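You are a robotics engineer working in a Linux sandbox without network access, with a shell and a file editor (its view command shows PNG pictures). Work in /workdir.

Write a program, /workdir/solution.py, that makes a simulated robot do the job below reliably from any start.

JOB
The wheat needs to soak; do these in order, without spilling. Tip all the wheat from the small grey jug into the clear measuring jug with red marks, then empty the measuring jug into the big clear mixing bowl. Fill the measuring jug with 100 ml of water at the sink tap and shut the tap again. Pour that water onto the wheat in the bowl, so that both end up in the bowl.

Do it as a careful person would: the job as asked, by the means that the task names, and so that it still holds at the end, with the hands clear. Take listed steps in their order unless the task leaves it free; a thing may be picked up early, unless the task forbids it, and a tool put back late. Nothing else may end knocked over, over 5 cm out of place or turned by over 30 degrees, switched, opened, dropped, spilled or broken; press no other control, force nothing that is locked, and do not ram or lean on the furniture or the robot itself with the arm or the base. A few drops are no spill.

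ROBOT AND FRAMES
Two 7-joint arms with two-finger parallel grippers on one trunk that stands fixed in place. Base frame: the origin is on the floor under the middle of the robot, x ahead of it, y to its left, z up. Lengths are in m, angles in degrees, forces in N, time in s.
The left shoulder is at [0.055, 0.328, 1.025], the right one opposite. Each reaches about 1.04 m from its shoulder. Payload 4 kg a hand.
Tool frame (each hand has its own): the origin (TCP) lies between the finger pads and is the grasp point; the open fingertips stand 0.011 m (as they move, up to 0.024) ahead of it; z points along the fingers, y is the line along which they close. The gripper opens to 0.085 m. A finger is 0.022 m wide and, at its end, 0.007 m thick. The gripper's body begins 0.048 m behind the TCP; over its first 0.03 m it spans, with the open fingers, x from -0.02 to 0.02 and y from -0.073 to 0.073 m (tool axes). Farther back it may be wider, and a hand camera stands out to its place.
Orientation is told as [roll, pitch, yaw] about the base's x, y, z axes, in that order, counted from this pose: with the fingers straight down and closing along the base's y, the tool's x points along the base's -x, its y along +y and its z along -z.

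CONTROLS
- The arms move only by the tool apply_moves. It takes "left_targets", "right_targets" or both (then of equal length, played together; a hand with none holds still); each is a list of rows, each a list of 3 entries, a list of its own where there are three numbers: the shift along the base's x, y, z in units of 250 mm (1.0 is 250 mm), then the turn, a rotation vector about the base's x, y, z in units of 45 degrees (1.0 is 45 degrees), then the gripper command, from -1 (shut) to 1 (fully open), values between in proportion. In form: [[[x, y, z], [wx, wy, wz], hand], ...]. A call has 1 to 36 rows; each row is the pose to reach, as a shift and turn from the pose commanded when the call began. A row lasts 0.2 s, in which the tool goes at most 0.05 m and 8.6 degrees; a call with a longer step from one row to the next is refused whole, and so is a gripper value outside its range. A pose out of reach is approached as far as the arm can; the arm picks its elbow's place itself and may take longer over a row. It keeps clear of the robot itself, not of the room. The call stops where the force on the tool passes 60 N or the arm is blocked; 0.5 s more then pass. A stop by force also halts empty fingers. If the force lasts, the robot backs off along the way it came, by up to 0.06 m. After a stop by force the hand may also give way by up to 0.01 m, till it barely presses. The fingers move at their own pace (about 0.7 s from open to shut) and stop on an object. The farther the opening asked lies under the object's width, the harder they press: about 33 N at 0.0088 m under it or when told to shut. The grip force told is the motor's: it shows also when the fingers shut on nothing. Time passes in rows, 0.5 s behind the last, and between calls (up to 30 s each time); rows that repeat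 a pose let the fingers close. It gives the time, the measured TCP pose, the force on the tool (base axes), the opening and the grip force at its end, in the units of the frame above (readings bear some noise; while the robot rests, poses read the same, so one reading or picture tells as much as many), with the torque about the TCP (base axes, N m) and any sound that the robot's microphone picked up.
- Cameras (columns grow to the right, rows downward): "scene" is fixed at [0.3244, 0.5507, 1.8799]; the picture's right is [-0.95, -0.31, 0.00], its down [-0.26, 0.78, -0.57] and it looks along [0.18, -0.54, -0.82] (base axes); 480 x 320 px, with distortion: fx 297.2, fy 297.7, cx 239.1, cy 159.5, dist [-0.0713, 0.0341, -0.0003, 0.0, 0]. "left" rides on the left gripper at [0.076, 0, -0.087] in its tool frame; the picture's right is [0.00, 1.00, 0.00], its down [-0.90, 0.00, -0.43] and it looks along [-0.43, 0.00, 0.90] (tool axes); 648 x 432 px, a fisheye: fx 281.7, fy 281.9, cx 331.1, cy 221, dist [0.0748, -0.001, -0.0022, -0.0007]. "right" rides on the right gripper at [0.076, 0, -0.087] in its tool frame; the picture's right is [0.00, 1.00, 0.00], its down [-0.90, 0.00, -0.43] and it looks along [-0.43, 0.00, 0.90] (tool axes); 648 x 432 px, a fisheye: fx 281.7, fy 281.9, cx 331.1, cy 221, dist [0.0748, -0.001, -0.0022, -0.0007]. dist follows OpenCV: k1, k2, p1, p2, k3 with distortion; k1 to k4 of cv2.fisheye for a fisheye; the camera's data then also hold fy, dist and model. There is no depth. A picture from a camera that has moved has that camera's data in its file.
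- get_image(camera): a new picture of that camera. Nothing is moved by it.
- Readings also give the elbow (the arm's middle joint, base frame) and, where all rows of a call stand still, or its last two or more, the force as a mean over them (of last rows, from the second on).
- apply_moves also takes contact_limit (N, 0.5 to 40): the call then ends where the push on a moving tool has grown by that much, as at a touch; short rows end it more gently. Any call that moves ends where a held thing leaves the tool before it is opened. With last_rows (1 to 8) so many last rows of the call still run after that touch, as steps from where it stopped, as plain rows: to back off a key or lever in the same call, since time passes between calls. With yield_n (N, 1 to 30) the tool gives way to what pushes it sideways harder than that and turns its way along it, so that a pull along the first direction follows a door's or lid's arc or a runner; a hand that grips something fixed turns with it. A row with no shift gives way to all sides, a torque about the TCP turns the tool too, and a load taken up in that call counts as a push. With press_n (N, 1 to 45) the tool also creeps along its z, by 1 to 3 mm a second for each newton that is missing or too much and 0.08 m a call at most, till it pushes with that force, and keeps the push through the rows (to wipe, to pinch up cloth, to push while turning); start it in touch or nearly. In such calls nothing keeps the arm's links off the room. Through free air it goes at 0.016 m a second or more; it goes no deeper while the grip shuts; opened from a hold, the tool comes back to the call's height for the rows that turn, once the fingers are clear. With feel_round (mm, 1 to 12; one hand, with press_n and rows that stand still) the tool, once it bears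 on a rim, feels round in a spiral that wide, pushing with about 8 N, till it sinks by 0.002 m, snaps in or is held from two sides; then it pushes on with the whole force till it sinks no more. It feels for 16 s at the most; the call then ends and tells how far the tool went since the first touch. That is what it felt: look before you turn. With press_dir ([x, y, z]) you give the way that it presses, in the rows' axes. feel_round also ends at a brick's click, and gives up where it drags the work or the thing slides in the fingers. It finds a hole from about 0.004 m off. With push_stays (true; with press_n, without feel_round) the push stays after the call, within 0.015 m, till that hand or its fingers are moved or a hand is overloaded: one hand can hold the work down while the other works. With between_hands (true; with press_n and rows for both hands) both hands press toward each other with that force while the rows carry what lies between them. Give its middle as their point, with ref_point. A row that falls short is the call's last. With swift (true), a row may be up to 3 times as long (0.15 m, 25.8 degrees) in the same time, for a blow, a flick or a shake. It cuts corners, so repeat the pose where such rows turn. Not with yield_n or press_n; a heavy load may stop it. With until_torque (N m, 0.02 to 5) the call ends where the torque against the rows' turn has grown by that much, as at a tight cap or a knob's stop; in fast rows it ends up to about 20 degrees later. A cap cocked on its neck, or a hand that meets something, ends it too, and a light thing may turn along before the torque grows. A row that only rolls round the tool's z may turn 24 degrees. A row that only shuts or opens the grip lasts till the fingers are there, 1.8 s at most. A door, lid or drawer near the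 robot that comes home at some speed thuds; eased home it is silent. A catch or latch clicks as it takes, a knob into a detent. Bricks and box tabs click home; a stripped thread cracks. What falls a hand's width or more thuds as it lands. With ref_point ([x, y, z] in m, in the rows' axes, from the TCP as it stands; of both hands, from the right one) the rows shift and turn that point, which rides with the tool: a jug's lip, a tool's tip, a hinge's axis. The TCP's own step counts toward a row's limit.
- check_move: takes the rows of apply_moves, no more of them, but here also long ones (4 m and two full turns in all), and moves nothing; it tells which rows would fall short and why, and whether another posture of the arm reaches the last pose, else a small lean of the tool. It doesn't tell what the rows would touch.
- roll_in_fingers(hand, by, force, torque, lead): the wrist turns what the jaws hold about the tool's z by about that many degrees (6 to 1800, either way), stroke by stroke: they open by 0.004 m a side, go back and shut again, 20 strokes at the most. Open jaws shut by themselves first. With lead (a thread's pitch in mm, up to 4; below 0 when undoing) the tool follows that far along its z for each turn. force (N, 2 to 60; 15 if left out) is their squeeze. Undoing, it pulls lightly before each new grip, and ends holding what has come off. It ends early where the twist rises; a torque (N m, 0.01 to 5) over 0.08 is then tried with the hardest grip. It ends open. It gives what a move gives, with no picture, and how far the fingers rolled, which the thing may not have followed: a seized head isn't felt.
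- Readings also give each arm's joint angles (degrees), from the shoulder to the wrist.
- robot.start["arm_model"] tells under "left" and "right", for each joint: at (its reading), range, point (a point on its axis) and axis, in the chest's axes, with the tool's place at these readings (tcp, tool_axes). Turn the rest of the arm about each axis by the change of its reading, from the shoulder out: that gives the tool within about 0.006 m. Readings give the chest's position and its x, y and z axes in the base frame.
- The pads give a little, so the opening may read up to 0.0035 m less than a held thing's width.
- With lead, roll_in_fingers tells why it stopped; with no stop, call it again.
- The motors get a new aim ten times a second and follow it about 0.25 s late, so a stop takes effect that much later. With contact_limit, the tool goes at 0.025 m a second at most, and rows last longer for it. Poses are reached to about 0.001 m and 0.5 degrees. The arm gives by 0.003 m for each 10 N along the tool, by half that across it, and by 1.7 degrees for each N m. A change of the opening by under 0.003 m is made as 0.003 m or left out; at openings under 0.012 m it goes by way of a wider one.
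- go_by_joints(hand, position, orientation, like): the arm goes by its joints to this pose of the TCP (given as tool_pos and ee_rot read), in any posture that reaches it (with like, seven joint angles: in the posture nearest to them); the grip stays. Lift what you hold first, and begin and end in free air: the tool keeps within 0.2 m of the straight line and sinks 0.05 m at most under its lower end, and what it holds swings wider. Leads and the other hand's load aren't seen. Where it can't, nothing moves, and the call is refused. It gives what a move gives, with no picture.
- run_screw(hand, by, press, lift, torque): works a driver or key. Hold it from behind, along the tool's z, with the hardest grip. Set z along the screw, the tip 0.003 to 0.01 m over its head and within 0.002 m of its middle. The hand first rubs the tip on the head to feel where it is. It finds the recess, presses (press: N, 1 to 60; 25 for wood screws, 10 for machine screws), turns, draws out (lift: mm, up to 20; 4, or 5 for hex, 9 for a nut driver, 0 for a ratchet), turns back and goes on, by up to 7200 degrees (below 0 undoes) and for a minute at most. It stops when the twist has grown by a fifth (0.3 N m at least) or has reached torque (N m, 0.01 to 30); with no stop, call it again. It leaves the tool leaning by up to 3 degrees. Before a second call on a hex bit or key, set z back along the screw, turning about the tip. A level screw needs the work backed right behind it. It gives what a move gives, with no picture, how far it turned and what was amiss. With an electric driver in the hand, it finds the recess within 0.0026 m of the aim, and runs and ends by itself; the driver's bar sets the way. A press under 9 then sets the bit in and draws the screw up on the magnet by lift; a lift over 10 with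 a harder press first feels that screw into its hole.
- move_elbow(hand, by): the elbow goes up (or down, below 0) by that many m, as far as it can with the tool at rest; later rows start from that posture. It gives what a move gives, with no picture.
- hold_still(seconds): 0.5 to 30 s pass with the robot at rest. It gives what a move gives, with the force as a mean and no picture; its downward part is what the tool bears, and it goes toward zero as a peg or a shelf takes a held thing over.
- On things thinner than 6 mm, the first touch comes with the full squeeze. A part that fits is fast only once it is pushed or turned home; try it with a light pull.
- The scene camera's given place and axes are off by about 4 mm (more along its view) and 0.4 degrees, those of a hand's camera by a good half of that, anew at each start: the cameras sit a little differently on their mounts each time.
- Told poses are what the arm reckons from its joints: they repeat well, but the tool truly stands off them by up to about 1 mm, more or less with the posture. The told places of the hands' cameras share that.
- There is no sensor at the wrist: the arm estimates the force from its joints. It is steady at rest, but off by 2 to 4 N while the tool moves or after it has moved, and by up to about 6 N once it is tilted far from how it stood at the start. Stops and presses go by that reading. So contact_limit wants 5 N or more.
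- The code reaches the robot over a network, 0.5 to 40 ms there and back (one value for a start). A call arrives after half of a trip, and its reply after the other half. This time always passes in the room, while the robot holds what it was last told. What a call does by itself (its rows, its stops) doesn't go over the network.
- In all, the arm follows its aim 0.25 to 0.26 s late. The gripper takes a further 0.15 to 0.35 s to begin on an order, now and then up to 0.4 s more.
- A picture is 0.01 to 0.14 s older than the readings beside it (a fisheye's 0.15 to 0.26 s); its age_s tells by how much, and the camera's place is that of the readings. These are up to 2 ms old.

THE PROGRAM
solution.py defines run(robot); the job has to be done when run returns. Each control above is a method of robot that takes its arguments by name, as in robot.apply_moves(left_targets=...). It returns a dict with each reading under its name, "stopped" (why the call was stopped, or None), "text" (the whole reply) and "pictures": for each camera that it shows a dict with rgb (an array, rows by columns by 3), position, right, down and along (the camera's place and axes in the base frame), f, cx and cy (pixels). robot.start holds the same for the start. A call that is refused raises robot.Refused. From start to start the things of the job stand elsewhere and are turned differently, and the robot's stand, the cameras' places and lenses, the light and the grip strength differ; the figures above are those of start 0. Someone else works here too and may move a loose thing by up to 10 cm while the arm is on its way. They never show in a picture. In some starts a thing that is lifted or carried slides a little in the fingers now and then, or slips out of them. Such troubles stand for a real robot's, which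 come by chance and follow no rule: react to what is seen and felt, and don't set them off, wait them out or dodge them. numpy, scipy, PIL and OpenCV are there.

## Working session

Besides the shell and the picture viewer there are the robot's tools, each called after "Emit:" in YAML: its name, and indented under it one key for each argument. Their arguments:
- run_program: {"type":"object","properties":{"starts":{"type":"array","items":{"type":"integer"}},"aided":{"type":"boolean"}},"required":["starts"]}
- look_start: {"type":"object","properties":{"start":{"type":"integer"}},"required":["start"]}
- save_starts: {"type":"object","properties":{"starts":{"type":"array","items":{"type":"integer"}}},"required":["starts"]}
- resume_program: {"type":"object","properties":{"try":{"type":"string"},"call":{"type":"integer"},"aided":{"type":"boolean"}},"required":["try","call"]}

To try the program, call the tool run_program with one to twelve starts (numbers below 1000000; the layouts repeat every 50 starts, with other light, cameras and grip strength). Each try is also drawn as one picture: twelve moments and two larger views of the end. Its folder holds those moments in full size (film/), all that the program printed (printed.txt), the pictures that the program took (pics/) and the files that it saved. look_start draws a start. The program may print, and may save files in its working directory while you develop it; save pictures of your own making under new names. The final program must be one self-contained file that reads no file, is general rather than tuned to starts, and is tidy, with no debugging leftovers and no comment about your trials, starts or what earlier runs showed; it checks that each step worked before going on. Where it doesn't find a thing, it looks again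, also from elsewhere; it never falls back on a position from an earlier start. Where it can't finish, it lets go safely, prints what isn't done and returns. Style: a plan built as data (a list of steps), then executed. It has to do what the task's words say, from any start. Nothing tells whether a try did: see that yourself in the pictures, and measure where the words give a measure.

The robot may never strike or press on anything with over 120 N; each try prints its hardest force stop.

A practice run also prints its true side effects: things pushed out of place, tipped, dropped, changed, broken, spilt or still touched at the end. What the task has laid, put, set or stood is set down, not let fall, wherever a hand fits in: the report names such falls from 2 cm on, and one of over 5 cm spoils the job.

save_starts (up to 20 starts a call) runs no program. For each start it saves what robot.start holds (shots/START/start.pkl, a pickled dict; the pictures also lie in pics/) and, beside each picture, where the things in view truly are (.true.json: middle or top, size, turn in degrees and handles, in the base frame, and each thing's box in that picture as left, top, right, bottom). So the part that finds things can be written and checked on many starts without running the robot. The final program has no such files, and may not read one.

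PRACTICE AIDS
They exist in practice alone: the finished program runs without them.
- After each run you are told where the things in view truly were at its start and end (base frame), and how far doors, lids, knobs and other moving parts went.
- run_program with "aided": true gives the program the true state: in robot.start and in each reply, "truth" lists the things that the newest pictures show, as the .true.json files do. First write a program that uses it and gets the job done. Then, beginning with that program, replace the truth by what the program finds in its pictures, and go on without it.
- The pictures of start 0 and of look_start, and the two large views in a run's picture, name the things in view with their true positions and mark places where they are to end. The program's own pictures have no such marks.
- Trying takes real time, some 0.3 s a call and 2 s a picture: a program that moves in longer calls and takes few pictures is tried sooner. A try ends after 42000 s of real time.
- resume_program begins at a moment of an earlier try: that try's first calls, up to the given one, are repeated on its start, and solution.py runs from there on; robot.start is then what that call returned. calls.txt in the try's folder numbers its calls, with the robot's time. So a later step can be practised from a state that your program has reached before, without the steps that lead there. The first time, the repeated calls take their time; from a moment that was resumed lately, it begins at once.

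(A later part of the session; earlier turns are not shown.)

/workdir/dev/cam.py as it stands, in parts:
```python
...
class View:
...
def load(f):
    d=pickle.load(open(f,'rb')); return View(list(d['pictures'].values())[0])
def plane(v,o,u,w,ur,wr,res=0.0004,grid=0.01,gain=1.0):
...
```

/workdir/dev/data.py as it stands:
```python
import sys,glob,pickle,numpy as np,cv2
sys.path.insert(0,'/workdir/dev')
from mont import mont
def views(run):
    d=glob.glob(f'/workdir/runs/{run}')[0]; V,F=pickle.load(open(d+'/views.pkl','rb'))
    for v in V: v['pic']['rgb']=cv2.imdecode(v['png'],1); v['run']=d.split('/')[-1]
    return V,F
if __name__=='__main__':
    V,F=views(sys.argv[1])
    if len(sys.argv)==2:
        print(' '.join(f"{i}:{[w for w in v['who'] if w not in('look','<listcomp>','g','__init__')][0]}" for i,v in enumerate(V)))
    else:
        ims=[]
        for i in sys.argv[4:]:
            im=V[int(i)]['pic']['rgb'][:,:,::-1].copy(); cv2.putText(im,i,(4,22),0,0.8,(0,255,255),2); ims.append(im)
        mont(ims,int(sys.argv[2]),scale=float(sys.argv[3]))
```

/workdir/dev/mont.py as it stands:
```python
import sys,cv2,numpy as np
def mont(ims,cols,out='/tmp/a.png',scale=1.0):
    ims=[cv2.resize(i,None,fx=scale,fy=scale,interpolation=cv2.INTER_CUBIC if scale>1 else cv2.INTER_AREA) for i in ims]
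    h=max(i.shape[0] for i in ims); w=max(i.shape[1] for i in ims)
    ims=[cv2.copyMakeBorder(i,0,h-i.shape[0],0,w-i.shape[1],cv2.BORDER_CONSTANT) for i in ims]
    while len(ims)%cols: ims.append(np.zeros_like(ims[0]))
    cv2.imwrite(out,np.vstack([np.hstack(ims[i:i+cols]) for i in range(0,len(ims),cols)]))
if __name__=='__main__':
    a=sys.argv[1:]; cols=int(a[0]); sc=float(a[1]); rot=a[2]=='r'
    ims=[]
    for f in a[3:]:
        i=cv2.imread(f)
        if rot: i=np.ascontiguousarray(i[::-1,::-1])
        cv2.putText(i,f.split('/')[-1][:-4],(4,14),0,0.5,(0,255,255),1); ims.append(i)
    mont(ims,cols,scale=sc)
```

Emit:
run_program:
  starts: [243,244,245,246,247,248,249,250,251,252,253,254]

```text
start 243: the program ran to its end; ended at 413 s after 180 calls; force stops 0; side effects: none; picture: runs/024_start243/film.png
truly, at the start (base frame, m): wheat cup middle [0.5, -0.465, 0.941], turned 17.0 degrees; measuring jug middle [0.517, -0.271, 0.975], turned 73.0 degrees; weighing bowl middle [0.76, -0.15, 0.996], turned -90.0 degrees; dishwasher start button middle [0.382, -0.45, 0.771], slid to -0.0 (shut 0.0, open 0.002); dishwasher program dial middle [0.373, -0.2, 0.777], turned to 0.0 degrees (shut 0.0, open 240.0); kettle switch middle [0.704, -0.311, 0.941], turned to 0.0 degrees (shut 0.0, open 14.0); tare button middle [0.664, -0.195, 0.926], slid to -0.0 (shut 0.0, open 0.003); kettle lid middle [0.779, -0.392, 1.118], turned to -0.0 degrees (shut 0.0, open 82.0); kettle middle [0.752, -0.398, 1.017], turned -165.0 degrees; dishwasher power button middle [0.382, -0.1, 0.771], slid to -0.0 (shut 0.0, open 0.002)
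truly, at the end (base frame, m): wheat cup middle [0.481, -0.39, 0.941], turned -45.0 degrees; measuring jug middle [0.501, -0.189, 0.975], turned 41.0 degrees; weighing bowl middle [0.76, -0.15, 0.996], turned -90.0 degrees; kettle lid middle [0.779, -0.392, 1.118], turned to -0.0 degrees (shut 0.0, open 82.0); kettle switch middle [0.704, -0.311, 0.941], turned to 0.0 degrees (shut 0.0, open 14.0); postcard middle [0.635, -0.135, 1.6], turned -90.0 degrees; right lower cupboard flap middle [0.639, 0.303, 1.636], turned to 0.0 degrees (shut 0.0, open 85.0); tare button middle [0.664, -0.195, 0.926], slid to -0.0 (shut 0.0, open 0.003)
truly, parts that move: dishwasher start button slides from 0 (shut) to 2 (open) mm: -0 at the start, -0 to -0 on the way, -0 at the end; dishwasher program dial turns from 0 (shut) to 240 (open) degrees: 0 at the start, 0 to 0 on the way, 0 at the end; kettle switch turns from 0 (shut) to 14 (open) degrees: 0 at the start, 0 to 0 on the way, 0 at the end; tare button slides from 0 (shut) to 3 (open) mm: -0 at the start, -0 to -0 on the way, -0 at the end; kettle lid turns from 0 (shut) to 82 (open) degrees: -0 at the start, -0 to -0 on the way, -0 at the end; dishwasher power button slides from 0 (shut) to 2 (open) mm: -0 at the start, -0 to -0 on the way, -0 at the end; right lower cupboard flap turns from 0 (shut) to 85 (open) degrees: 0 at the start, 0 to 0 on the way, 0 at the end; toaster lever slides from 0 (shut) to 70 (open) mm: -0 at the start, -0 to -0 on the way, -0 at the end
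done: find the sink
done: find the bowl and the jugs
done: stand the jugs ready
done: tip the wheat into the measuring jug
done: empty the measuring jug into the bowl
done: draw the water and shut the tap
done: pour the water onto the wheat
done: put the jugs down and take the hands away

start 244: the program ran to its end; ended at 503 s after 220 calls; force stops 0; side effects: none; picture: runs/024_start244/film.png
truly, at the start (base frame, m): wheat cup middle [0.447, -0.38, 0.941], turned -125.0 degrees; measuring jug middle [0.457, -0.147, 0.975], turned -144.0 degrees; weighing bowl middle [0.76, -0.2, 0.996], turned -90.0 degrees; dishwasher program dial middle [0.373, -0.25, 0.777], turned to 0.0 degrees (shut 0.0, open 240.0); tare button middle [0.664, -0.245, 0.926], slid to -0.0 (shut 0.0, open 0.003); kettle switch middle [0.704, -0.361, 0.941], turned to 0.0 degrees (shut 0.0, open 14.0); dishwasher start button middle [0.382, -0.5, 0.771], slid to -0.0 (shut 0.0, open 0.002); dishwasher power button middle [0.382, -0.15, 0.771], slid to -0.0 (shut 0.0, open 0.002); kettle lid middle [0.779, -0.442, 1.118], turned to -0.0 degrees (shut 0.0, open 82.0); kettle middle [0.752, -0.448, 1.017], turned -165.0 degrees
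truly, at the end (base frame, m): wheat cup middle [0.481, -0.444, 0.941], turned -47.0 degrees; measuring jug middle [0.502, -0.244, 0.975], turned 42.0 degrees; weighing bowl middle [0.76, -0.2, 0.996], turned -90.0 degrees; kettle lid middle [0.779, -0.442, 1.118], turned to -0.0 degrees (shut 0.0, open 82.0); kettle switch middle [0.704, -0.361, 0.941], turned to 0.0 degrees (shut 0.0, open 14.0); postcard middle [0.635, -0.185, 1.6], turned -90.0 degrees; right lower cupboard flap middle [0.639, 0.253, 1.636], turned to 0.0 degrees (shut 0.0, open 85.0); tare button middle [0.664, -0.245, 0.926], slid to -0.0 (shut 0.0, open 0.003)
truly, parts that move: dishwasher program dial turns from 0 (shut) to 240 (open) degrees: 0 at the start, 0 to 0 on the way, 0 at the end; tare button slides from 0 (shut) to 3 (open) mm: -0 at the start, -0 to -0 on the way, -0 at the end; kettle switch turns from 0 (shut) to 14 (open) degrees: 0 at the start, 0 to 0 on the way, 0 at the end; dishwasher start button slides from 0 (shut) to 2 (open) mm: -0 at the start, -0 to -0 on the way, -0 at the end; dishwasher power button slides from 0 (shut) to 2 (open) mm: -0 at the start, -0 to -0 on the way, -0 at the end; kettle lid turns from 0 (shut) to 82 (open) degrees: -0 at the start, -0 to -0 on the way, -0 at the end; right lower cupboard flap turns from 0 (shut) to 85 (open) degrees: 0 at the start, 0 to 0 on the way, 0 at the end; kitchen tap spout turns from -15 (shut) to 55 (open) degrees: -0 at the start, -0.2 to 0.1 on the way, 0.1 at the end
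done: find the sink
done: find the bowl and the jugs
done: stand the jugs ready
done: tip the wheat into the measuring jug
done: empty the measuring jug into the bowl
done: draw the water and shut the tap
done: pour the water onto the wheat
done: put the jugs down and take the hands away

start 245: the program ran to its end; ended at 428 s after 184 calls; force stops 0; side effects: none; picture: runs/024_start245/film.png
truly, at the start (base frame, m): wheat cup middle [0.549, -0.393, 0.941], turned -2.0 degrees; measuring jug middle [0.49, -0.1, 0.975], turned -154.0 degrees; weighing bowl middle [0.76, -0.1, 0.996], turned -90.0 degrees; dishwasher start button middle [0.382, -0.4, 0.771], slid to -0.0 (shut 0.0, open 0.002); kettle switch middle [0.704, -0.261, 0.941], turned to 0.0 degrees (shut 0.0, open 14.0); dishwasher program dial middle [0.373, -0.15, 0.777], turned to 0.0 degrees (shut 0.0, open 240.0); tare button middle [0.664, -0.145, 0.926], slid to -0.0 (shut 0.0, open 0.003); kettle lid middle [0.779, -0.342, 1.118], turned to -0.0 degrees (shut 0.0, open 82.0); kettle middle [0.752, -0.348, 1.017], turned -165.0 degrees
truly, at the end (base frame, m): wheat cup middle [0.478, -0.339, 0.941], turned -46.0 degrees; measuring jug middle [0.489, -0.139, 0.975], turned 35.0 degrees; weighing bowl middle [0.76, -0.1, 0.996], turned -90.0 degrees; kettle lid middle [0.779, -0.342, 1.118], turned to -0.0 degrees (shut 0.0, open 82.0); postcard middle [0.635, -0.085, 1.6], turned -90.0 degrees; kettle switch middle [0.704, -0.261, 0.941], turned to 0.0 degrees (shut 0.0, open 14.0); right lower cupboard flap middle [0.639, 0.353, 1.636], turned to 0.0 degrees (shut 0.0, open 85.0); tare button middle [0.664, -0.145, 0.926], slid to -0.0 (shut 0.0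, open 0.003)
truly, parts that move: dishwasher start button slides from 0 (shut) to 2 (open) mm: -0 at the start, -0 to -0 on the way, -0 at the end; kettle switch turns from 0 (shut) to 14 (open) degrees: 0 at the start, 0 to 0 on the way, 0 at the end; dishwasher program dial turns from 0 (shut) to 240 (open) degrees: 0 at the start, 0 to 0 on the way, 0 at the end; tare button slides from 0 (shut) to 3 (open) mm: -0 at the start, -0 to -0 on the way, -0 at the end; kettle lid turns from 0 (shut) to 82 (open) degrees: -0 at the start, -0 to -0 on the way, -0 at the end; right lower cupboard flap turns from 0 (shut) to 85 (open) degrees: 0 at the start, 0 to 0 on the way, 0 at the end; washer lid turns from 0 (shut) to 95 (open) degrees: -0 at the start, -0 to -0 on the way, -0 at the end; toaster cancel button slides from 0 (shut) to 2 (open) mm: -0 at the start, -0 to -0 on the way, -0 at the end
done: find the sink
done: find the bowl and the jugs
done: stand the jugs ready
done: tip the wheat into the measuring jug
done: empty the measuring jug into the bowl
done: draw the water and shut the tap
done: pour the water onto the wheat
done: put the jugs down and take the hands away

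start 246: the program ran to its end; ended at 437 s after 198 calls; force stops 0; side effects: none; picture: runs/024_start246/film.png
truly, at the start (base frame, m): wheat cup middle [0.472, -0.506, 0.941], turned -40.0 degrees; measuring jug middle [0.502, -0.183, 0.975], turned 46.0 degrees; weighing bowl middle [0.76, -0.2, 0.996], turned -90.0 degrees; dishwasher program dial middle [0.373, -0.25, 0.777], turned to 0.0 degrees (shut 0.0, open 240.0); tare button middle [0.664, -0.245, 0.926], slid to -0.0 (shut 0.0, open 0.003); kettle switch middle [0.704, -0.361, 0.941], turned to 0.0 degrees (shut 0.0, open 14.0); dishwasher start button middle [0.382, -0.5, 0.771], slid to -0.0 (shut 0.0, open 0.002); dishwasher power button middle [0.382, -0.15, 0.771], slid to -0.0 (shut 0.0, open 0.002); kettle lid middle [0.779, -0.442, 1.118], turned to -0.0 degrees (shut 0.0, open 82.0); kettle middle [0.752, -0.448, 1.017], turned -165.0 degrees
truly, at the end (base frame, m): wheat cup middle [0.479, -0.439, 0.941], turned -49.0 degrees; measuring jug middle [0.501, -0.24, 0.975], turned 42.0 degrees; weighing bowl middle [0.76, -0.2, 0.996], turned -90.0 degrees; kettle lid middle [0.779, -0.442, 1.118], turned to -0.0 degrees (shut 0.0, open 82.0); postcard middle [0.635, -0.185, 1.6], turned -90.0 degrees; kettle switch middle [0.704, -0.361, 0.941], turned to 0.0 degrees (shut 0.0, open 14.0); right lower cupboard flap middle [0.639, 0.253, 1.636], turned to 0.0 degrees (shut 0.0, open 85.0); tare button middle [0.664, -0.245, 0.926], slid to -0.0 (shut 0.0, open 0.003)
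truly, parts that move: dishwasher program dial turns from 0 (shut) to 240 (open) degrees: 0 at the start, 0 to 0 on the way, 0 at the end; tare button slides from 0 (shut) to 3 (open) mm: -0 at the start, -0 to -0 on the way, -0 at the end; kettle switch turns from 0 (shut) to 14 (open) degrees: 0 at the start, 0 to 0 on the way, 0 at the end; dishwasher start button slides from 0 (shut) to 2 (open) mm: -0 at the start, -0 to -0 on the way, -0 at the end; dishwasher power button slides from 0 (shut) to 2 (open) mm: -0 at the start, -0 to -0 on the way, -0 at the end; kettle lid turns from 0 (shut) to 82 (open) degrees: -0 at the start, -0 to -0 on the way, -0 at the end; right lower cupboard flap turns from 0 (shut) to 85 (open) degrees: 0 at the start, 0 to 0 on the way, 0 at the end; washer lid turns from 0 (shut) to 95 (open) degrees: -0 at the start, -0 to -0 on the way, -0 at the end
done: find the sink
done: find the bowl and the jugs
done: stand the jugs ready
done: tip the wheat into the measuring jug
done: empty the measuring jug into the bowl
done: draw the water and shut the tap
done: pour the water onto the wheat
done: put the jugs down and take the hands away

start 247: the program ran to its end; ended at 401 s after 173 calls; force stops 0; side effects: none; picture: runs/024_start247/film.png
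truly, at the start (base frame, m): wheat cup middle [0.429, -0.312, 0.941], turned 139.0 degrees; measuring jug middle [0.502, -0.04, 0.975], turned 37.0 degrees; weighing bowl middle [0.76, -0.1, 0.996], turned -90.0 degrees; dishwasher start button middle [0.382, -0.4, 0.771], slid to -0.0 (shut 0.0, open 0.002); kettle switch middle [0.704, -0.261, 0.941], turned to 0.0 degrees (shut 0.0, open 14.0); dishwasher program dial middle [0.373, -0.15, 0.777], turned to 0.0 degrees (shut 0.0, open 240.0); tare button middle [0.664, -0.145, 0.926], slid to -0.0 (shut 0.0, open 0.003); kettle lid middle [0.779, -0.342, 1.118], turned to -0.0 degrees (shut 0.0, open 82.0); kettle middle [0.752, -0.348, 1.017], turned -165.0 degrees
truly, at the end (base frame, m): wheat cup middle [0.481, -0.34, 0.941], turned -47.0 degrees; measuring jug middle [0.502, -0.141, 0.975], turned 42.0 degrees; weighing bowl middle [0.76, -0.1, 0.996], turned -90.0 degrees; kettle lid middle [0.779, -0.342, 1.118], turned to -0.0 degrees (shut 0.0, open 82.0); postcard middle [0.635, -0.085, 1.6], turned -90.0 degrees; kettle switch middle [0.704, -0.261, 0.941], turned to 0.0 degrees (shut 0.0, open 14.0); right lower cupboard flap middle [0.639, 0.353, 1.636], turned to 0.0 degrees (shut 0.0, open 85.0); tare button middle [0.664, -0.145, 0.926], slid to -0.0 (shut 0.0, open 0.003)
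truly, parts that move: dishwasher start button slides from 0 (shut) to 2 (open) mm: -0 at the start, -0 to -0 on the way, -0 at the end; kettle switch turns from 0 (shut) to 14 (open) degrees: 0 at the start, 0 to 0 on the way, 0 at the end; dishwasher program dial turns from 0 (shut) to 240 (open) degrees: 0 at the start, 0 to 0 on the way, 0 at the end; tare button slides from 0 (shut) to 3 (open) mm: -0 at the start, -0 to -0 on the way, -0 at the end; kettle lid turns from 0 (shut) to 82 (open) degrees: -0 at the start, -0 to -0 on the way, -0 at the end; right lower cupboard flap turns from 0 (shut) to 85 (open) degrees: 0 at the start, 0 to 0 on the way, 0 at the end; washer lid turns from 0 (shut) to 95 (open) degrees: -0 at the start, -0 to -0 on the way, -0 at the end; toaster cancel button slides from 0 (shut) to 2 (open) mm: -0 at the start, -0 to -0 on the way, -0 at the end
done: find the sink
done: find the bowl and the jugs
done: stand the jugs ready
done: tip the wheat into the measuring jug
done: empty the measuring jug into the bowl
done: draw the water and shut the tap
done: pour the water onto the wheat
done: put the jugs down and take the hands away

start 248: the program ran to its end; ended at 451 s after 192 calls; force stops 0; side effects: none; picture: runs/024_start248/film.png
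truly, at the start (base frame, m): wheat cup middle [0.49, -0.414, 0.941], turned -138.0 degrees; measuring jug middle [0.442, -0.121, 0.975], turned 174.0 degrees; weighing bowl middle [0.71, -0.15, 0.996], turned -90.0 degrees; kettle switch middle [0.654, -0.311, 0.941], turned to 0.0 degrees (shut 0.0, open 14.0); tare button middle [0.614, -0.195, 0.926], slid to -0.0 (shut 0.0, open 0.003); kettle lid middle [0.729, -0.392, 1.118], turned to -0.0 degrees (shut 0.0, open 82.0); kettle middle [0.702, -0.398, 1.017], turned -165.0 degrees; dishwasher start button middle [0.332, -0.45, 0.771], slid to -0.0 (shut 0.0, open 0.002); dishwasher program dial middle [0.323, -0.2, 0.777], turned to 0.0 degrees (shut 0.0, open 240.0); kettle base middle [0.732, -0.39, 0.914], turned -165.0 degrees; dishwasher power button middle [0.332, -0.1, 0.771], slid to -0.0 (shut 0.0, open 0.002); kitchen scale middle [0.699, -0.152, 0.917], turned -82.0 degrees; kitchen tap spout middle [0.775, 0.205, 1.009], turned to -0.0 degrees (shut -15.0, open 55.0); lunch plate middle [0.63, 0.36, 0.768], turned -111.0 degrees
truly, at the end (base frame, m): wheat cup middle [0.429, -0.394, 0.941], turned -40.0 degrees; measuring jug middle [0.438, -0.189, 0.975], turned 42.0 degrees; weighing bowl middle [0.71, -0.15, 0.996], turned -90.0 degrees; kettle lid middle [0.729, -0.392, 1.118], turned to -0.0 degrees (shut 0.0, open 82.0); kettle switch middle [0.654, -0.311, 0.941], turned to 0.0 degrees (shut 0.0, open 14.0); right lower cupboard flap middle [0.589, 0.303, 1.636], turned to 0.0 degrees (shut 0.0, open 85.0); tare button middle [0.614, -0.195, 0.926], slid to -0.0 (shut 0.0, open 0.003)
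truly, parts that move: kettle switch turns from 0 (shut) to 14 (open) degrees: 0 at the start, 0 to 0 on the way, 0 at the end; tare button slides from 0 (shut) to 3 (open) mm: -0 at the start, -0 to -0 on the way, -0 at the end; kettle lid turns from 0 (shut) to 82 (open) degrees: -0 at the start, -0 to -0 on the way, -0 at the end; dishwasher start button slides from 0 (shut) to 2 (open) mm: -0 at the start, -0 to -0 on the way, -0 at the end; dishwasher program dial turns from 0 (shut) to 240 (open) degrees: 0 at the start, 0 to 0 on the way, 0 at the end; dishwasher power button slides from 0 (shut) to 2 (open) mm: -0 at the start, -0 to -0 on the way, -0 at the end; kitchen tap spout turns from -15 (shut) to 55 (open) degrees: -0 at the start, -0.2 to 0.1 on the way, 0.1 at the end; right lower cupboard flap turns from 0 (shut) to 85 (open) degrees: 0 at the start, 0 to 0 on the way, 0 at the end
done: find the sink
done: find the bowl and the jugs
done: stand the jugs ready
done: tip the wheat into the measuring jug
done: empty the measuring jug into the bowl
done: draw the water and shut the tap
done: pour the water onto the wheat
done: put the jugs down and take the hands away

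start 249: the program ran to its end; ended at 419 s after 182 calls; force stops 0; side effects: none; picture: runs/024_start249/film.png
truly, at the start (base frame, m): wheat cup middle [0.613, -0.412, 0.941], turned 28.0 degrees; measuring jug middle [0.53, -0.12, 0.975], turned -98.0 degrees; weighing bowl middle [0.86, -0.2, 0.996], turned -90.0 degrees; dishwasher program dial middle [0.473, -0.25, 0.777], turned to 0.0 degrees (shut 0.0, open 240.0); dishwasher start button middle [0.482, -0.5, 0.771], slid to -0.0 (shut 0.0, open 0.002); dishwasher power button middle [0.482, -0.15, 0.771], slid to -0.0 (shut 0.0, open 0.002); tare button middle [0.764, -0.245, 0.926], slid to -0.0 (shut 0.0, open 0.003)
truly, at the end (base frame, m): wheat cup middle [0.582, -0.439, 0.941], turned -44.0 degrees; measuring jug middle [0.589, -0.236, 0.975], turned 39.0 degrees; weighing bowl middle [0.86, -0.2, 0.996], turned -90.0 degrees; kettle lid middle [0.879, -0.442, 1.118], turned to -0.0 degrees (shut 0.0, open 82.0); postcard middle [0.735, -0.185, 1.6], turned -90.0 degrees; kettle switch middle [0.804, -0.361, 0.941], turned to 0.0 degrees (shut 0.0, open 14.0); right lower cupboard flap middle [0.739, 0.253, 1.636], turned to 0.0 degrees (shut 0.0, open 85.0); tare button middle [0.764, -0.245, 0.926], slid to -0.0 (shut 0.0, open 0.003)
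truly, parts that move: dishwasher program dial turns from 0 (shut) to 240 (open) degrees: 0 at the start, 0 to 0 on the way, 0 at the end; dishwasher start button slides from 0 (shut) to 2 (open) mm: -0 at the start, -0 to -0 on the way, -0 at the end; dishwasher power button slides from 0 (shut) to 2 (open) mm: -0 at the start, -0 to -0 on the way, -0 at the end; tare button slides from 0 (shut) to 3 (open) mm: -0 at the start, -0 to -0 on the way, -0 at the end; kettle lid turns from 0 (shut) to 82 (open) degrees: -0 at the start, -0 to -0 on the way, -0 at the end; kettle switch turns from 0 (shut) to 14 (open) degrees: 0 at the start, 0 to 0 on the way, 0 at the end; right lower cupboard flap turns from 0 (shut) to 85 (open) degrees: 0 at the start, 0 to 0 on the way, 0 at the end; kitchen tap spout turns from -15 (shut) to 55 (open) degrees: -0 at the start, -0.2 to -0 on the way, -0.1 at the end
done: find the sink
done: find the bowl and the jugs
done: stand the jugs ready
done: tip the wheat into the measuring jug
done: empty the measuring jug into the bowl
done: draw the water and shut the tap
done: pour the water onto the wheat
done: put the jugs down and take the hands away

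start 250: the program ran to its end; ended at 425 s after 181 calls; force stops 0; side effects: none; picture: runs/024_start250/film.png
truly, at the start (base frame, m): wheat cup middle [0.465, -0.344, 0.941], turned 120.0 degrees; measuring jug middle [0.491, -0.059, 0.975], turned -51.0 degrees; weighing bowl middle [0.76, -0.1, 0.996], turned -90.0 degrees; dishwasher start button middle [0.382, -0.4, 0.771], slid to -0.0 (shut 0.0, open 0.002); kettle switch middle [0.704, -0.261, 0.941], turned to 0.0 degrees (shut 0.0, open 14.0); dishwasher program dial middle [0.373, -0.15, 0.777], turned to 0.0 degrees (shut 0.0, open 240.0); tare button middle [0.664, -0.145, 0.926], slid to -0.0 (shut 0.0, open 0.003); kettle lid middle [0.779, -0.342, 1.118], turned to -0.0 degrees (shut 0.0, open 82.0); kettle middle [0.752, -0.348, 1.017], turned -165.0 degrees
truly, at the end (base frame, m): wheat cup middle [0.481, -0.342, 0.941], turned -45.0 degrees; measuring jug middle [0.499, -0.143, 0.975], turned 42.0 degrees; weighing bowl middle [0.76, -0.1, 0.996], turned -90.0 degrees; kettle lid middle [0.779, -0.342, 1.118], turned to -0.0 degrees (shut 0.0, open 82.0); kettle switch middle [0.704, -0.261, 0.941], turned to 0.0 degrees (shut 0.0, open 14.0); right lower cupboard flap middle [0.639, 0.353, 1.636], turned to 0.0 degrees (shut 0.0, open 85.0); tare button middle [0.664, -0.145, 0.926], slid to -0.0 (shut 0.0, open 0.003)
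truly, parts that move: dishwasher start button slides from 0 (shut) to 2 (open) mm: -0 at the start, -0 to -0 on the way, -0 at the end; kettle switch turns from 0 (shut) to 14 (open) degrees: 0 at the start, 0 to 0 on the way, 0 at the end; dishwasher program dial turns from 0 (shut) to 240 (open) degrees: 0 at the start, 0 to 0 on the way, 0 at the end; tare button slides from 0 (shut) to 3 (open) mm: -0 at the start, -0 to -0 on the way, -0 at the end; kettle lid turns from 0 (shut) to 82 (open) degrees: -0 at the start, -0 to -0 on the way, -0 at the end; right lower cupboard flap turns from 0 (shut) to 85 (open) degrees: 0 at the start, 0 to 0 on the way, 0 at the end; washer lid turns from 0 (shut) to 95 (open) degrees: -0 at the start, -0 to -0 on the way, -0 at the end; kitchen tap spout turns from -15 (shut) to 55 (open) degrees: -0 at the start, -0.3 to -0 on the way, -0.3 at the end
done: find the sink
done: find the bowl and the jugs
done: stand the jugs ready
done: tip the wheat into the measuring jug
done: empty the measuring jug into the bowl
done: draw the water and shut the tap
done: pour the water onto the wheat
done: put the jugs down and take the hands away

start 251: the program ran to its end; ended at 417 s after 180 calls; force stops 0; side effects: none; picture: runs/024_start251/film.png
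truly, at the start (base frame, m): wheat cup middle [0.466, -0.421, 0.941], turned 116.0 degrees; measuring jug middle [0.462, -0.088, 0.975], turned -171.0 degrees; weighing bowl middle [0.71, -0.15, 0.996], turned -90.0 degrees; kettle switch middle [0.654, -0.311, 0.941], turned to 0.0 degrees (shut 0.0, open 14.0); tare button middle [0.614, -0.195, 0.926], slid to -0.0 (shut 0.0, open 0.003); kettle lid middle [0.729, -0.392, 1.118], turned to -0.0 degrees (shut 0.0, open 82.0); kettle middle [0.702, -0.398, 1.017], turned -165.0 degrees; dishwasher start button middle [0.332, -0.45, 0.771], slid to -0.0 (shut 0.0, open 0.002); dishwasher program dial middle [0.323, -0.2, 0.777], turned to 0.0 degrees (shut 0.0, open 240.0); kettle base middle [0.732, -0.39, 0.914], turned -165.0 degrees; dishwasher power button middle [0.332, -0.1, 0.771], slid to -0.0 (shut 0.0, open 0.002); kitchen scale middle [0.699, -0.152, 0.917], turned -82.0 degrees; kitchen tap spout middle [0.775, 0.205, 1.009], turned to -0.0 degrees (shut -15.0, open 55.0); lunch plate middle [0.63, 0.36, 0.768], turned -111.0 degrees
truly, at the end (base frame, m): wheat cup middle [0.432, -0.391, 0.941], turned -47.0 degrees; measuring jug middle [0.45, -0.192, 0.975], turned 39.0 degrees; weighing bowl middle [0.71, -0.15, 0.996], turned -90.0 degrees; kettle lid middle [0.729, -0.392, 1.118], turned to -0.0 degrees (shut 0.0, open 82.0); kettle switch middle [0.654, -0.311, 0.941], turned to 0.0 degrees (shut 0.0, open 14.0); postcard middle [0.585, -0.135, 1.6], turned -90.0 degrees; right lower cupboard flap middle [0.589, 0.303, 1.636], turned to 0.0 degrees (shut 0.0, open 85.0); tare button middle [0.614, -0.195, 0.926], slid to -0.0 (shut 0.0, open 0.003)
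truly, parts that move: kettle switch turns from 0 (shut) to 14 (open) degrees: 0 at the start, 0 to 0 on the way, 0 at the end; tare button slides from 0 (shut) to 3 (open) mm: -0 at the start, -0 to -0 on the way, -0 at the end; kettle lid turns from 0 (shut) to 82 (open) degrees: -0 at the start, -0 to -0 on the way, -0 at the end; dishwasher start button slides from 0 (shut) to 2 (open) mm: -0 at the start, -0 to -0 on the way, -0 at the end; dishwasher program dial turns from 0 (shut) to 240 (open) degrees: 0 at the start, 0 to 0 on the way, 0 at the end; dishwasher power button slides from 0 (shut) to 2 (open) mm: -0 at the start, -0 to -0 on the way, -0 at the end; kitchen tap spout turns from -15 (shut) to 55 (open) degrees: -0 at the start, -0.3 to -0 on the way, -0 at the end; right lower cupboard flap turns from 0 (shut) to 85 (open) degrees: 0 at the start, 0 to 0 on the way, 0 at the end
done: find the sink
done: find the bowl and the jugs
done: stand the jugs ready
done: tip the wheat into the measuring jug
done: empty the measuring jug into the bowl
done: draw the water and shut the tap
done: pour the water onto the wheat
done: put the jugs down and take the hands away

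start 252: the program ran to its end; ended at 425 s after 184 calls; force stops 0; side effects: none; picture: runs/024_start252/film.png
truly, at the start (base frame, m): wheat cup middle [0.524, -0.361, 0.941], turned -22.0 degrees; measuring jug middle [0.488, -0.171, 0.975], turned 65.0 degrees; weighing bowl middle [0.76, -0.2, 0.996], turned -90.0 degrees; dishwasher program dial middle [0.373, -0.25, 0.777], turned to 0.0 degrees (shut 0.0, open 240.0); tare button middle [0.664, -0.245, 0.926], slid to -0.0 (shut 0.0, open 0.003); kettle switch middle [0.704, -0.361, 0.941], turned to 0.0 degrees (shut 0.0, open 14.0); dishwasher start button middle [0.382, -0.5, 0.771], slid to -0.0 (shut 0.0, open 0.002); dishwasher power button middle [0.382, -0.15, 0.771], slid to -0.0 (shut 0.0, open 0.002); kettle lid middle [0.779, -0.442, 1.118], turned to -0.0 degrees (shut 0.0, open 82.0); kettle middle [0.752, -0.448, 1.017], turned -165.0 degrees
truly, at the end (base frame, m): wheat cup middle [0.483, -0.439, 0.941], turned -47.0 degrees; measuring jug middle [0.502, -0.242, 0.975], turned 43.0 degrees; weighing bowl middle [0.76, -0.2, 0.996], turned -90.0 degrees; kettle lid middle [0.779, -0.442, 1.118], turned to -0.0 degrees (shut 0.0, open 82.0); kettle switch middle [0.704, -0.361, 0.941], turned to 0.0 degrees (shut 0.0, open 14.0); right lower cupboard flap middle [0.639, 0.253, 1.636], turned to 0.0 degrees (shut 0.0, open 85.0); tare button middle [0.664, -0.245, 0.926], slid to -0.0 (shut 0.0, open 0.003)
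truly, parts that move: dishwasher program dial turns from 0 (shut) to 240 (open) degrees: 0 at the start, 0 to 0 on the way, 0 at the end; tare button slides from 0 (shut) to 3 (open) mm: -0 at the start, -0 to -0 on the way, -0 at the end; kettle switch turns from 0 (shut) to 14 (open) degrees: 0 at the start, 0 to 0 on the way, 0 at the end; dishwasher start button slides from 0 (shut) to 2 (open) mm: -0 at the start, -0 to -0 on the way, -0 at the end; dishwasher power button slides from 0 (shut) to 2 (open) mm: -0 at the start, -0 to -0 on the way, -0 at the end; kettle lid turns from 0 (shut) to 82 (open) degrees: -0 at the start, -0 to -0 on the way, -0 at the end; right lower cupboard flap turns from 0 (shut) to 85 (open) degrees: 0 at the start, 0 to 0 on the way, 0 at the end; washer lid turns from 0 (shut) to 95 (open) degrees: -0 at the start, -0 to -0 on the way, -0 at the end
done: find the sink
done: find the bowl and the jugs
done: stand the jugs ready
done: tip the wheat into the measuring jug
done: empty the measuring jug into the bowl
done: draw the water and shut the tap
done: pour the water onto the wheat
done: put the jugs down and take the hands away

start 253: the program ran to its end; ended at 450 s after 199 calls; force stops 0; side effects: none; picture: runs/024_start253/film.png
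truly, at the start (base frame, m): wheat cup middle [0.55, -0.386, 0.941], turned 106.0 degrees; measuring jug middle [0.544, -0.047, 0.975], turned 105.0 degrees; weighing bowl middle [0.86, -0.1, 0.996], turned -90.0 degrees; dishwasher start button middle [0.482, -0.4, 0.771], slid to -0.0 (shut 0.0, open 0.002); dishwasher program dial middle [0.473, -0.15, 0.777], turned to 0.0 degrees (shut 0.0, open 240.0)
truly, at the end (base frame, m): wheat cup middle [0.582, -0.342, 0.941], turned -40.0 degrees; measuring jug middle [0.589, -0.141, 0.975], turned 38.0 degrees; weighing bowl middle [0.86, -0.1, 0.996], turned -90.0 degrees; kettle lid middle [0.879, -0.342, 1.118], turned to -0.0 degrees (shut 0.0, open 82.0); postcard middle [0.735, -0.085, 1.6], turned -90.0 degrees; kettle switch middle [0.804, -0.261, 0.941], turned to 0.0 degrees (shut 0.0, open 14.0); right lower cupboard flap middle [0.739, 0.353, 1.636], turned to 0.0 degrees (shut 0.0, open 85.0); tare button middle [0.764, -0.145, 0.926], slid to -0.0 (shut 0.0, open 0.003)
truly, parts that move: dishwasher start button slides from 0 (shut) to 2 (open) mm: -0 at the start, -0 to -0 on the way, -0 at the end; dishwasher program dial turns from 0 (shut) to 240 (open) degrees: 0 at the start, 0 to 0 on the way, 0 at the end; kettle lid turns from 0 (shut) to 82 (open) degrees: -0 at the start, -0 to -0 on the way, -0 at the end; kettle switch turns from 0 (shut) to 14 (open) degrees: 0 at the start, 0 to 0 on the way, 0 at the end; tare button slides from 0 (shut) to 3 (open) mm: -0 at the start, -0 to -0 on the way, -0 at the end; right lower cupboard flap turns from 0 (shut) to 85 (open) degrees: 0 at the start, 0 to 0 on the way, 0 at the end; toaster lever slides from 0 (shut) to 70 (open) mm: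 -0 at the start, -0 to -0 on the way, -0 at the end; washer lid turns from 0 (shut) to 95 (open) degrees: -0 at the start, -0 to -0 on the way, -0 at the end
done: find the sink
done: find the bowl and the jugs
done: stand the jugs ready
done: tip the wheat into the measuring jug
done: empty the measuring jug into the bowl
done: draw the water and shut the tap
done: pour the water onto the wheat
done: put the jugs down and take the hands away

start 254: the program ran to its end; ended at 403 s after 177 calls; force stops 0; side effects: none; picture: runs/024_start254/film.png
truly, at the start (base frame, m): wheat cup middle [0.475, -0.332, 0.941], turned 103.0 degrees; measuring jug middle [0.484, -0.122, 0.975], turned 1.0 degrees; weighing bowl middle [0.76, -0.1, 0.996], turned -90.0 degrees; dishwasher start button middle [0.382, -0.4, 0.771], slid to -0.0 (shut 0.0, open 0.002); kettle switch middle [0.704, -0.261, 0.941], turned to 0.0 degrees (shut 0.0, open 14.0); dishwasher program dial middle [0.373, -0.15, 0.777], turned to 0.0 degrees (shut 0.0, open 240.0); tare button middle [0.664, -0.145, 0.926], slid to -0.0 (shut 0.0, open 0.003); kettle lid middle [0.779, -0.342, 1.118], turned to -0.0 degrees (shut 0.0, open 82.0); kettle middle [0.752, -0.348, 1.017], turned -165.0 degrees
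truly, at the end (base frame, m): wheat cup middle [0.48, -0.338, 0.941], turned -50.0 degrees; measuring jug middle [0.497, -0.143, 0.975], turned 38.0 degrees; weighing bowl middle [0.76, -0.1, 0.996], turned -90.0 degrees; kettle lid middle [0.779, -0.342, 1.118], turned to -0.0 degrees (shut 0.0, open 82.0); postcard middle [0.635, -0.085, 1.6], turned -90.0 degrees; kettle switch middle [0.704, -0.261, 0.941], turned to 0.0 degrees (shut 0.0, open 14.0); right lower cupboard flap middle [0.639, 0.353, 1.636], turned to 0.0 degrees (shut 0.0, open 85.0); tare button middle [0.664, -0.145, 0.926], slid to -0.0 (shut 0.0, open 0.003)
truly, parts that move: dishwasher start button slides from 0 (shut) to 2 (open) mm: -0 at the start, -0 to -0 on the way, -0 at the end; kettle switch turns from 0 (shut) to 14 (open) degrees: 0 at the start, 0 to 0 on the way, 0 at the end; dishwasher program dial turns from 0 (shut) to 240 (open) degrees: 0 at the start, 0 to 0 on the way, 0 at the end; tare button slides from 0 (shut) to 3 (open) mm: -0 at the start, -0 to -0 on the way, -0 at the end; kettle lid turns from 0 (shut) to 82 (open) degrees: -0 at the start, -0 to -0 on the way, -0 at the end; right lower cupboard flap turns from 0 (shut) to 85 (open) degrees: 0 at the start, 0 to 0 on the way, 0 at the end; washer lid turns from 0 (shut) to 95 (open) degrees: -0 at the start, -0 to -0 on the way, -0 at the end; kitchen tap spout turns from -15 (shut) to 55 (open) degrees: -0 at the start, -0 to 0.3 on the way, 0.3 at the end
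done: find the sink
done: find the bowl and the jugs
done: stand the jugs ready
done: tip the wheat into the measuring jug
done: empty the measuring jug into the bowl
done: draw the water and shut the tap
done: pour the water onto the wheat
done: put the jugs down and take the hands away
```

```bash
cd /workdir && ls runs/024_start243 runs/024_start243/pics runs/024_start243/film | head -90; cat dev/scale.py; cat $(ls runs/024_start243/pics/*.json | tail -1)
```

```text
runs/024_start243:
calls.txt
film
film.png
pics
printed.txt
solution.py

runs/024_start243/film:
00_0s.png
01_23s.png
02_52s.png
03_70s.png
04_96s.png
05_116s.png
06_153s.png
07_190s.png
08_240s.png
09_290s.png
10_364s.png
11_413s.png

runs/024_start243/pics:
000_left.json
000_left.png
000_right.json
000_right.png
000_scene.json
000_scene.png
011_left.json
011_left.png
012_right.json
012_right.png
017_right.json
017_right.png
019_left.json
019_left.png
022_right.json
022_right.png
026_right.json
026_right.png
028_right.json
028_right.png
040_right.json
040_right.png
045_right.json
045_right.png
047_right.json
047_right.png
059_right.json
059_right.png
067_left.json
067_left.png
070_left.json
070_left.png
075_left.json
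075_left.png
083_right.json
083_right.png
086_right.json
086_right.png
090_right.json
090_right.png
095_right.json
095_right.png
114_right.json
114_right.png
121_right.json
121_right.png
127_right.json
127_right.png
133_left.json
133_left.png
134_right.json
134_right.png
149_right.json
149_right.png
154_left.json
154_left.png
156_left.json
156_left.png
189_left.json
189_left.png
190_right.json
190_right.png
202_right.json
202_right.png
207_left.json
207_left.png
214_left.json
import sys; sys.path.insert(0,'/workdir/dev')
from data import *; from cam import View,plane
ims=[]
for run in sorted(glob.glob(f'/workdir/runs/{sys.argv[1]}')):
    try: V,F=views(run.split('/')[-1])
    except Exception: continue
    S=[v for v in V if 'scale' in v.get('tag','')] or V[-1:]
    b=[t for v in V for t in (v['truth'] or []) if t['name']=='weighing bowl']
    c=np.array(b[0]['centre'][:2]) if b else np.array([f for f in F if f[0]=='bowl'][0][2])
    for v in S:
        im=plane(View(v['pic']),[c[0]-0.09,c[1]-0.01,0.926],[0.14,-0.99,0],[0.99,0.14,0],(-0.045,0.035),(-0.03,0.01),res=0.0005,grid=0.7,gain=1.2)
        cv2.putText(im,run.split('_')[-1],(2,12),0,0.45,(0,255,255),1); ims.append(im)
mont(ims,8)
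{"position": [0.4877, -0.0475, 1.1137], "right": [-0.7648, -0.6442, -0.0001], "down": [-0.4437, 0.5271, -0.7248], "along": [0.467, -0.5543, -0.689], "f": 281.7, "cx": 331.1, "cy": 221.0, "fy": 281.9, "dist": [0.0748, -0.001, -0.0022, -0.0007], "model": "fisheye", "age_s": 0.199}
```

```bash
cd /workdir && cat dev/cam.py | head -60; cat dev/data.py | head -40; python - <<'E'
import json,glob
for f in sorted(glob.glob('runs/024_start243/pics/*_right.json')):
    j=json.load(open(f)); print(f.split('/')[-1], j['position'], j['along'])
E
```

```text
import numpy as np, cv2, pickle
class View:
    def __init__(s,pic):
        s.rgb=pic['rgb']; s.eye=np.array(pic['position'],float); s.R=np.array([pic['right'],pic['down'],pic['along']],float)
        s.f=np.array([pic['f'],pic.get('fy',pic['f'])]); s.c=np.array([pic['cx'],pic['cy']]); s.k=np.array(pic['dist'],float); s.fish=pic['model']=='fisheye'
    def project(s,P):
        q=(np.asarray(P,float)-s.eye)@s.R.T; r=np.hypot(q[...,0],q[...,1])+1e-12; k=s.k
        if s.fish:
            t=np.arctan2(r,q[...,2]); t2=t*t; g=t*(1+t2*(k[0]+t2*(k[1]+t2*(k[2]+t2*k[3]))))/r
        else:
            z=np.maximum(q[...,2],1e-3); r2=(r/z)**2; g=(1+r2*(k[0]+r2*k[1]))/z
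        return q[...,:2]*g[...,None]*s.f+s.c
    def rays(s,uv):
        d=(np.asarray(uv,float)-s.c)/s.f; rd=np.linalg.norm(d,axis=-1)+1e-12; t=rd.copy(); k=s.k
        for i in range(12):
            t2=t*t; t=rd/((1+t2*(k[0]+t2*(k[1]+t2*(k[2]+t2*k[3])))) if s.fish else (1+t2*(k[0]+t2*k[1])))
        if not s.fish: t=np.arctan(t)
        return np.concatenate([d*(np.sin(t)/rd)[...,None],np.cos(t)[...,None]],-1)@s.R
    def sample(s,P,img=None,interp=cv2.INTER_LINEAR):
        uv=s.project(P).astype(np.float32); return cv2.remap(s.rgb if img is None else img,uv[...,0],uv[...,1],interp)
def load(f):
    d=pickle.load(open(f,'rb')); return View(list(d['pictures'].values())[0])
def plane(v,o,u,w,ur,wr,res=0.0004,grid=0.01,gain=1.0):
    a=np.arange(ur[0],ur[1],res); b=np.arange(wr[1],wr[0],-res)
    P=np.asarray(o)+a[None,:,None]*np.asarray(u,float)+b[:,None,None]*np.asarray(w,float)
    im=np.clip(v.sample(P,interp=cv2.INTER_CUBIC)[:,:,::-1]*gain,0,255).astype(np.uint8).copy()
    for x in np.arange(np.ceil(ur[0]/grid),ur[1]/grid):
        for y in np.arange(np.ceil(wr[0]/grid),wr[1]/grid):
            c=(int((x*grid-ur[0])/res),int((wr[1]-y*grid)/res)); big=x%5==0 and y%5==0
            if grid>0.5: continue
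            cv2.circle(im,c,2 if big else 1,(0,0,255) if big else (0,255,0),-1)
            if big: cv2.putText(im,f'{x*grid:.2f},{y*grid:.2f}',(c[0]+3,c[1]-3),0,0.35,(0,255,255),1)
    return im
import sys,glob,pickle,numpy as np,cv2
sys.path.insert(0,'/workdir/dev')
from mont import mont
def views(run):
    d=glob.glob(f'/workdir/runs/{run}')[0]; V,F=pickle.load(open(d+'/views.pkl','rb'))
    for v in V: v['pic']['rgb']=cv2.imdecode(v['png'],1); v['run']=d.split('/')[-1]
    return V,F
if __name__=='__main__':
    V,F=views(sys.argv[1])
    if len(sys.argv)==2:
        print(' '.join(f"{i}:{[w for w in v['who'] if w not in('look','<listcomp>','g','__init__')][0]}" for i,v in enumerate(V)))
    else:
        ims=[]
        for i in sys.argv[4:]:
            im=V[int(i)]['pic']['rgb'][:,:,::-1].copy(); cv2.putText(im,i,(4,22),0,0.8,(0,255,255),2); ims.append(im)
        mont(ims,int(sys.argv[2]),scale=float(sys.argv[3]))
000_right.json [0.2982, -0.3349, 1.216] [0.4318, 0.0015, -0.9019]
012_right.json [0.4081, -0.3198, 1.3851] [0.2488, -0.0416, -0.9676]
017_right.json [0.504, -0.1841, 1.1802] [-0.204, -0.378, -0.9031]
022_right.json [0.4113, -0.3204, 1.3847] [0.2515, 0.0449, -0.9668]
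026_right.json [0.553, -0.1439, 1.18] [-0.2056, -0.3809, -0.9015]
028_right.json [0.5545, -0.1425, 1.1656] [-0.2088, -0.3797, -0.9012]
040_right.json [0.537, -0.1092, 1.1794] [-0.3841, -0.2012, -0.9011]
045_right.json [0.5474, -0.4488, 1.18] [-0.4118, -0.1177, -0.9037]
047_right.json [0.5499, -0.4494, 1.0969] [-0.4151, -0.1131, -0.9027]
059_right.json [0.5187, -0.4293, 1.1799] [-0.3046, 0.3055, -0.9022]
083_right.json [0.4113, -0.5392, 1.1081] [0.5545, 0.5947, -0.5821]
086_right.json [0.4291, -0.5208, 1.0437] [0.5601, 0.5917, -0.5798]
090_right.json [0.4649, -0.4831, 1.0344] [0.5676, 0.5848, -0.5795]
095_right.json [0.5978, -0.302, 1.2018] [0.1747, 0.8105, -0.5591]
114_right.json [0.4636, -0.4817, 1.2036] [0.5771, 0.5752, -0.5797]
121_right.json [0.4258, -0.5206, 1.0425] [0.5765, 0.5777, -0.578]
127_right.json [0.4563, -0.3714, 1.2031] [-0.0029, 0.0056, -1.0]
134_right.json [0.4127, -0.3207, 1.3847] [0.2415, -0.0427, -0.9695]
149_right.json [0.562, -0.2334, 1.1853] [0.3135, 0.1205, -0.9419]
190_right.json [0.4123, -0.3203, 1.3848] [0.248, -0.0422, -0.9678]
202_right.json [0.5631, -0.2324, 1.1855] [0.3125, 0.1132, -0.9431]
```

```bash
cd /workdir && cat > dev/scale2.py <<'E'
import sys,glob,json; sys.path.insert(0,'/workdir/dev')
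import numpy as np, cv2
from cam import View,plane
from mont import mont
ims=[]
for run in sorted(glob.glob(f'/workdir/runs/{sys.argv[1]}')):
    for f in sorted(glob.glob(run+'/pics/*_right.json')):
        j=json.load(open(f)); a=j['along']
        if abs(a[2]+0.943)<0.008 and a[0]>0.25 and abs(j['position'][2]-1.185)<0.006:
            j['rgb']=cv2.imread(f[:-4]+'png')[:,:,::-1].copy()
            # bowl from the camera's pose
            h=np.arctan2(a[1],a[0]); e=np.array(j['position'][:2])+0.008*np.array([np.cos(h),np.sin(h)])
            c=e+(0.19,0.08); c=np.array([0.76,-0.15])+np.round((c-(0.76,-0.15))/0.05)*0.05
            im=plane(View(j),[c[0]-0.09,c[1]-0.01,0.926],[0.14,-0.99,0],[0.99,0.14,0],(-0.045,0.035),(-0.03,0.01),res=0.0005,grid=0.7,gain=1.2)
            cv2.putText(im,run.split('start')[-1]+':'+f.split('/')[-1][:3],(2,12),0,0.45,(0,255,255),1); ims.append(im)
mont(ims,8)
E
python dev/scale2.py '024*'; cat dev/mont.py
```

```text
import sys,cv2,numpy as np
def mont(ims,cols,out='/tmp/a.png',scale=1.0):
    ims=[cv2.resize(i,None,fx=scale,fy=scale,interpolation=cv2.INTER_CUBIC if scale>1 else cv2.INTER_AREA) for i in ims]
    h=max(i.shape[0] for i in ims); w=max(i.shape[1] for i in ims)
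    ims=[cv2.copyMakeBorder(i,0,h-i.shape[0],0,w-i.shape[1],cv2.BORDER_CONSTANT) for i in ims]
    while len(ims)%cols: ims.append(np.zeros_like(ims[0]))
    cv2.imwrite(out,np.vstack([np.hstack(ims[i:i+cols]) for i in range(0,len(ims),cols)]))
if __name__=='__main__':
    a=sys.argv[1:]; cols=int(a[0]); sc=float(a[1]); rot=a[2]=='r'
    ims=[]
    for f in a[3:]:
        i=cv2.imread(f)
        if rot: i=np.ascontiguousarray(i[::-1,::-1])
        cv2.putText(i,f.split('/')[-1][:-4],(4,14),0,0.5,(0,255,255),1); ims.append(i)
    mont(ims,cols,scale=sc)
```

View /tmp/a.png

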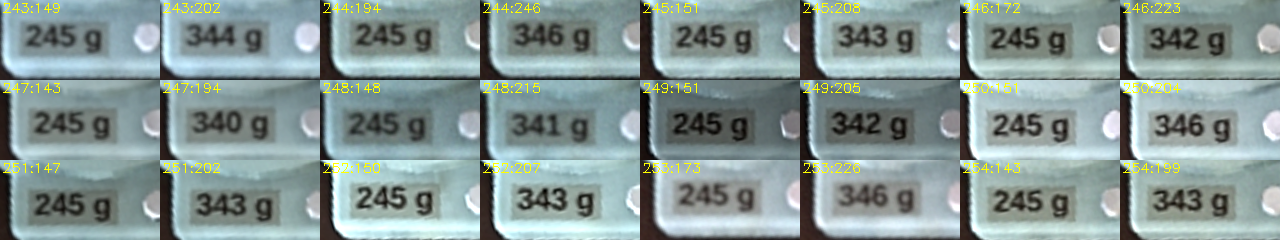

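View /workdir/runs/024_start247/film.png

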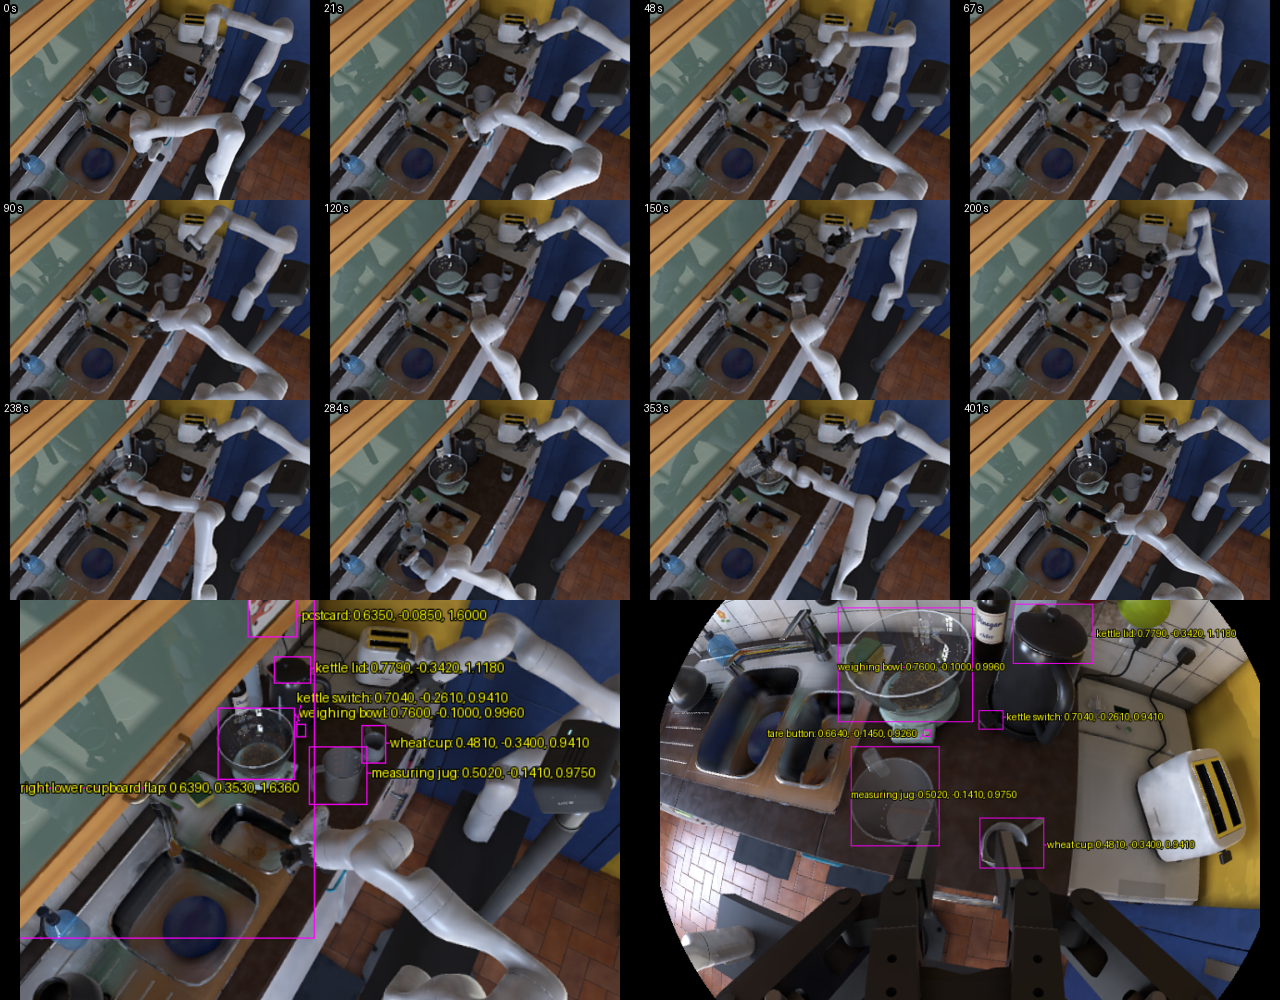

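```bash
cd /workdir && python dev/mont.py 4 0.6 n $(for d in runs/024_*; do ls $d/film/11_*; done) && python -c "
import cv2; print(cv2.imread('/tmp/a.png').shape)"; cmp solution.py runs/024_start243/solution.py; for d in runs/024_*; do grep -c done $d/printed.txt; grep -v "^done" $d/printed.txt | grep . ; done | tr '\n' ' '
```

```text
(720, 1536, 3)
8 8 8 8 8 8 8 8 8 8 8 8 
```

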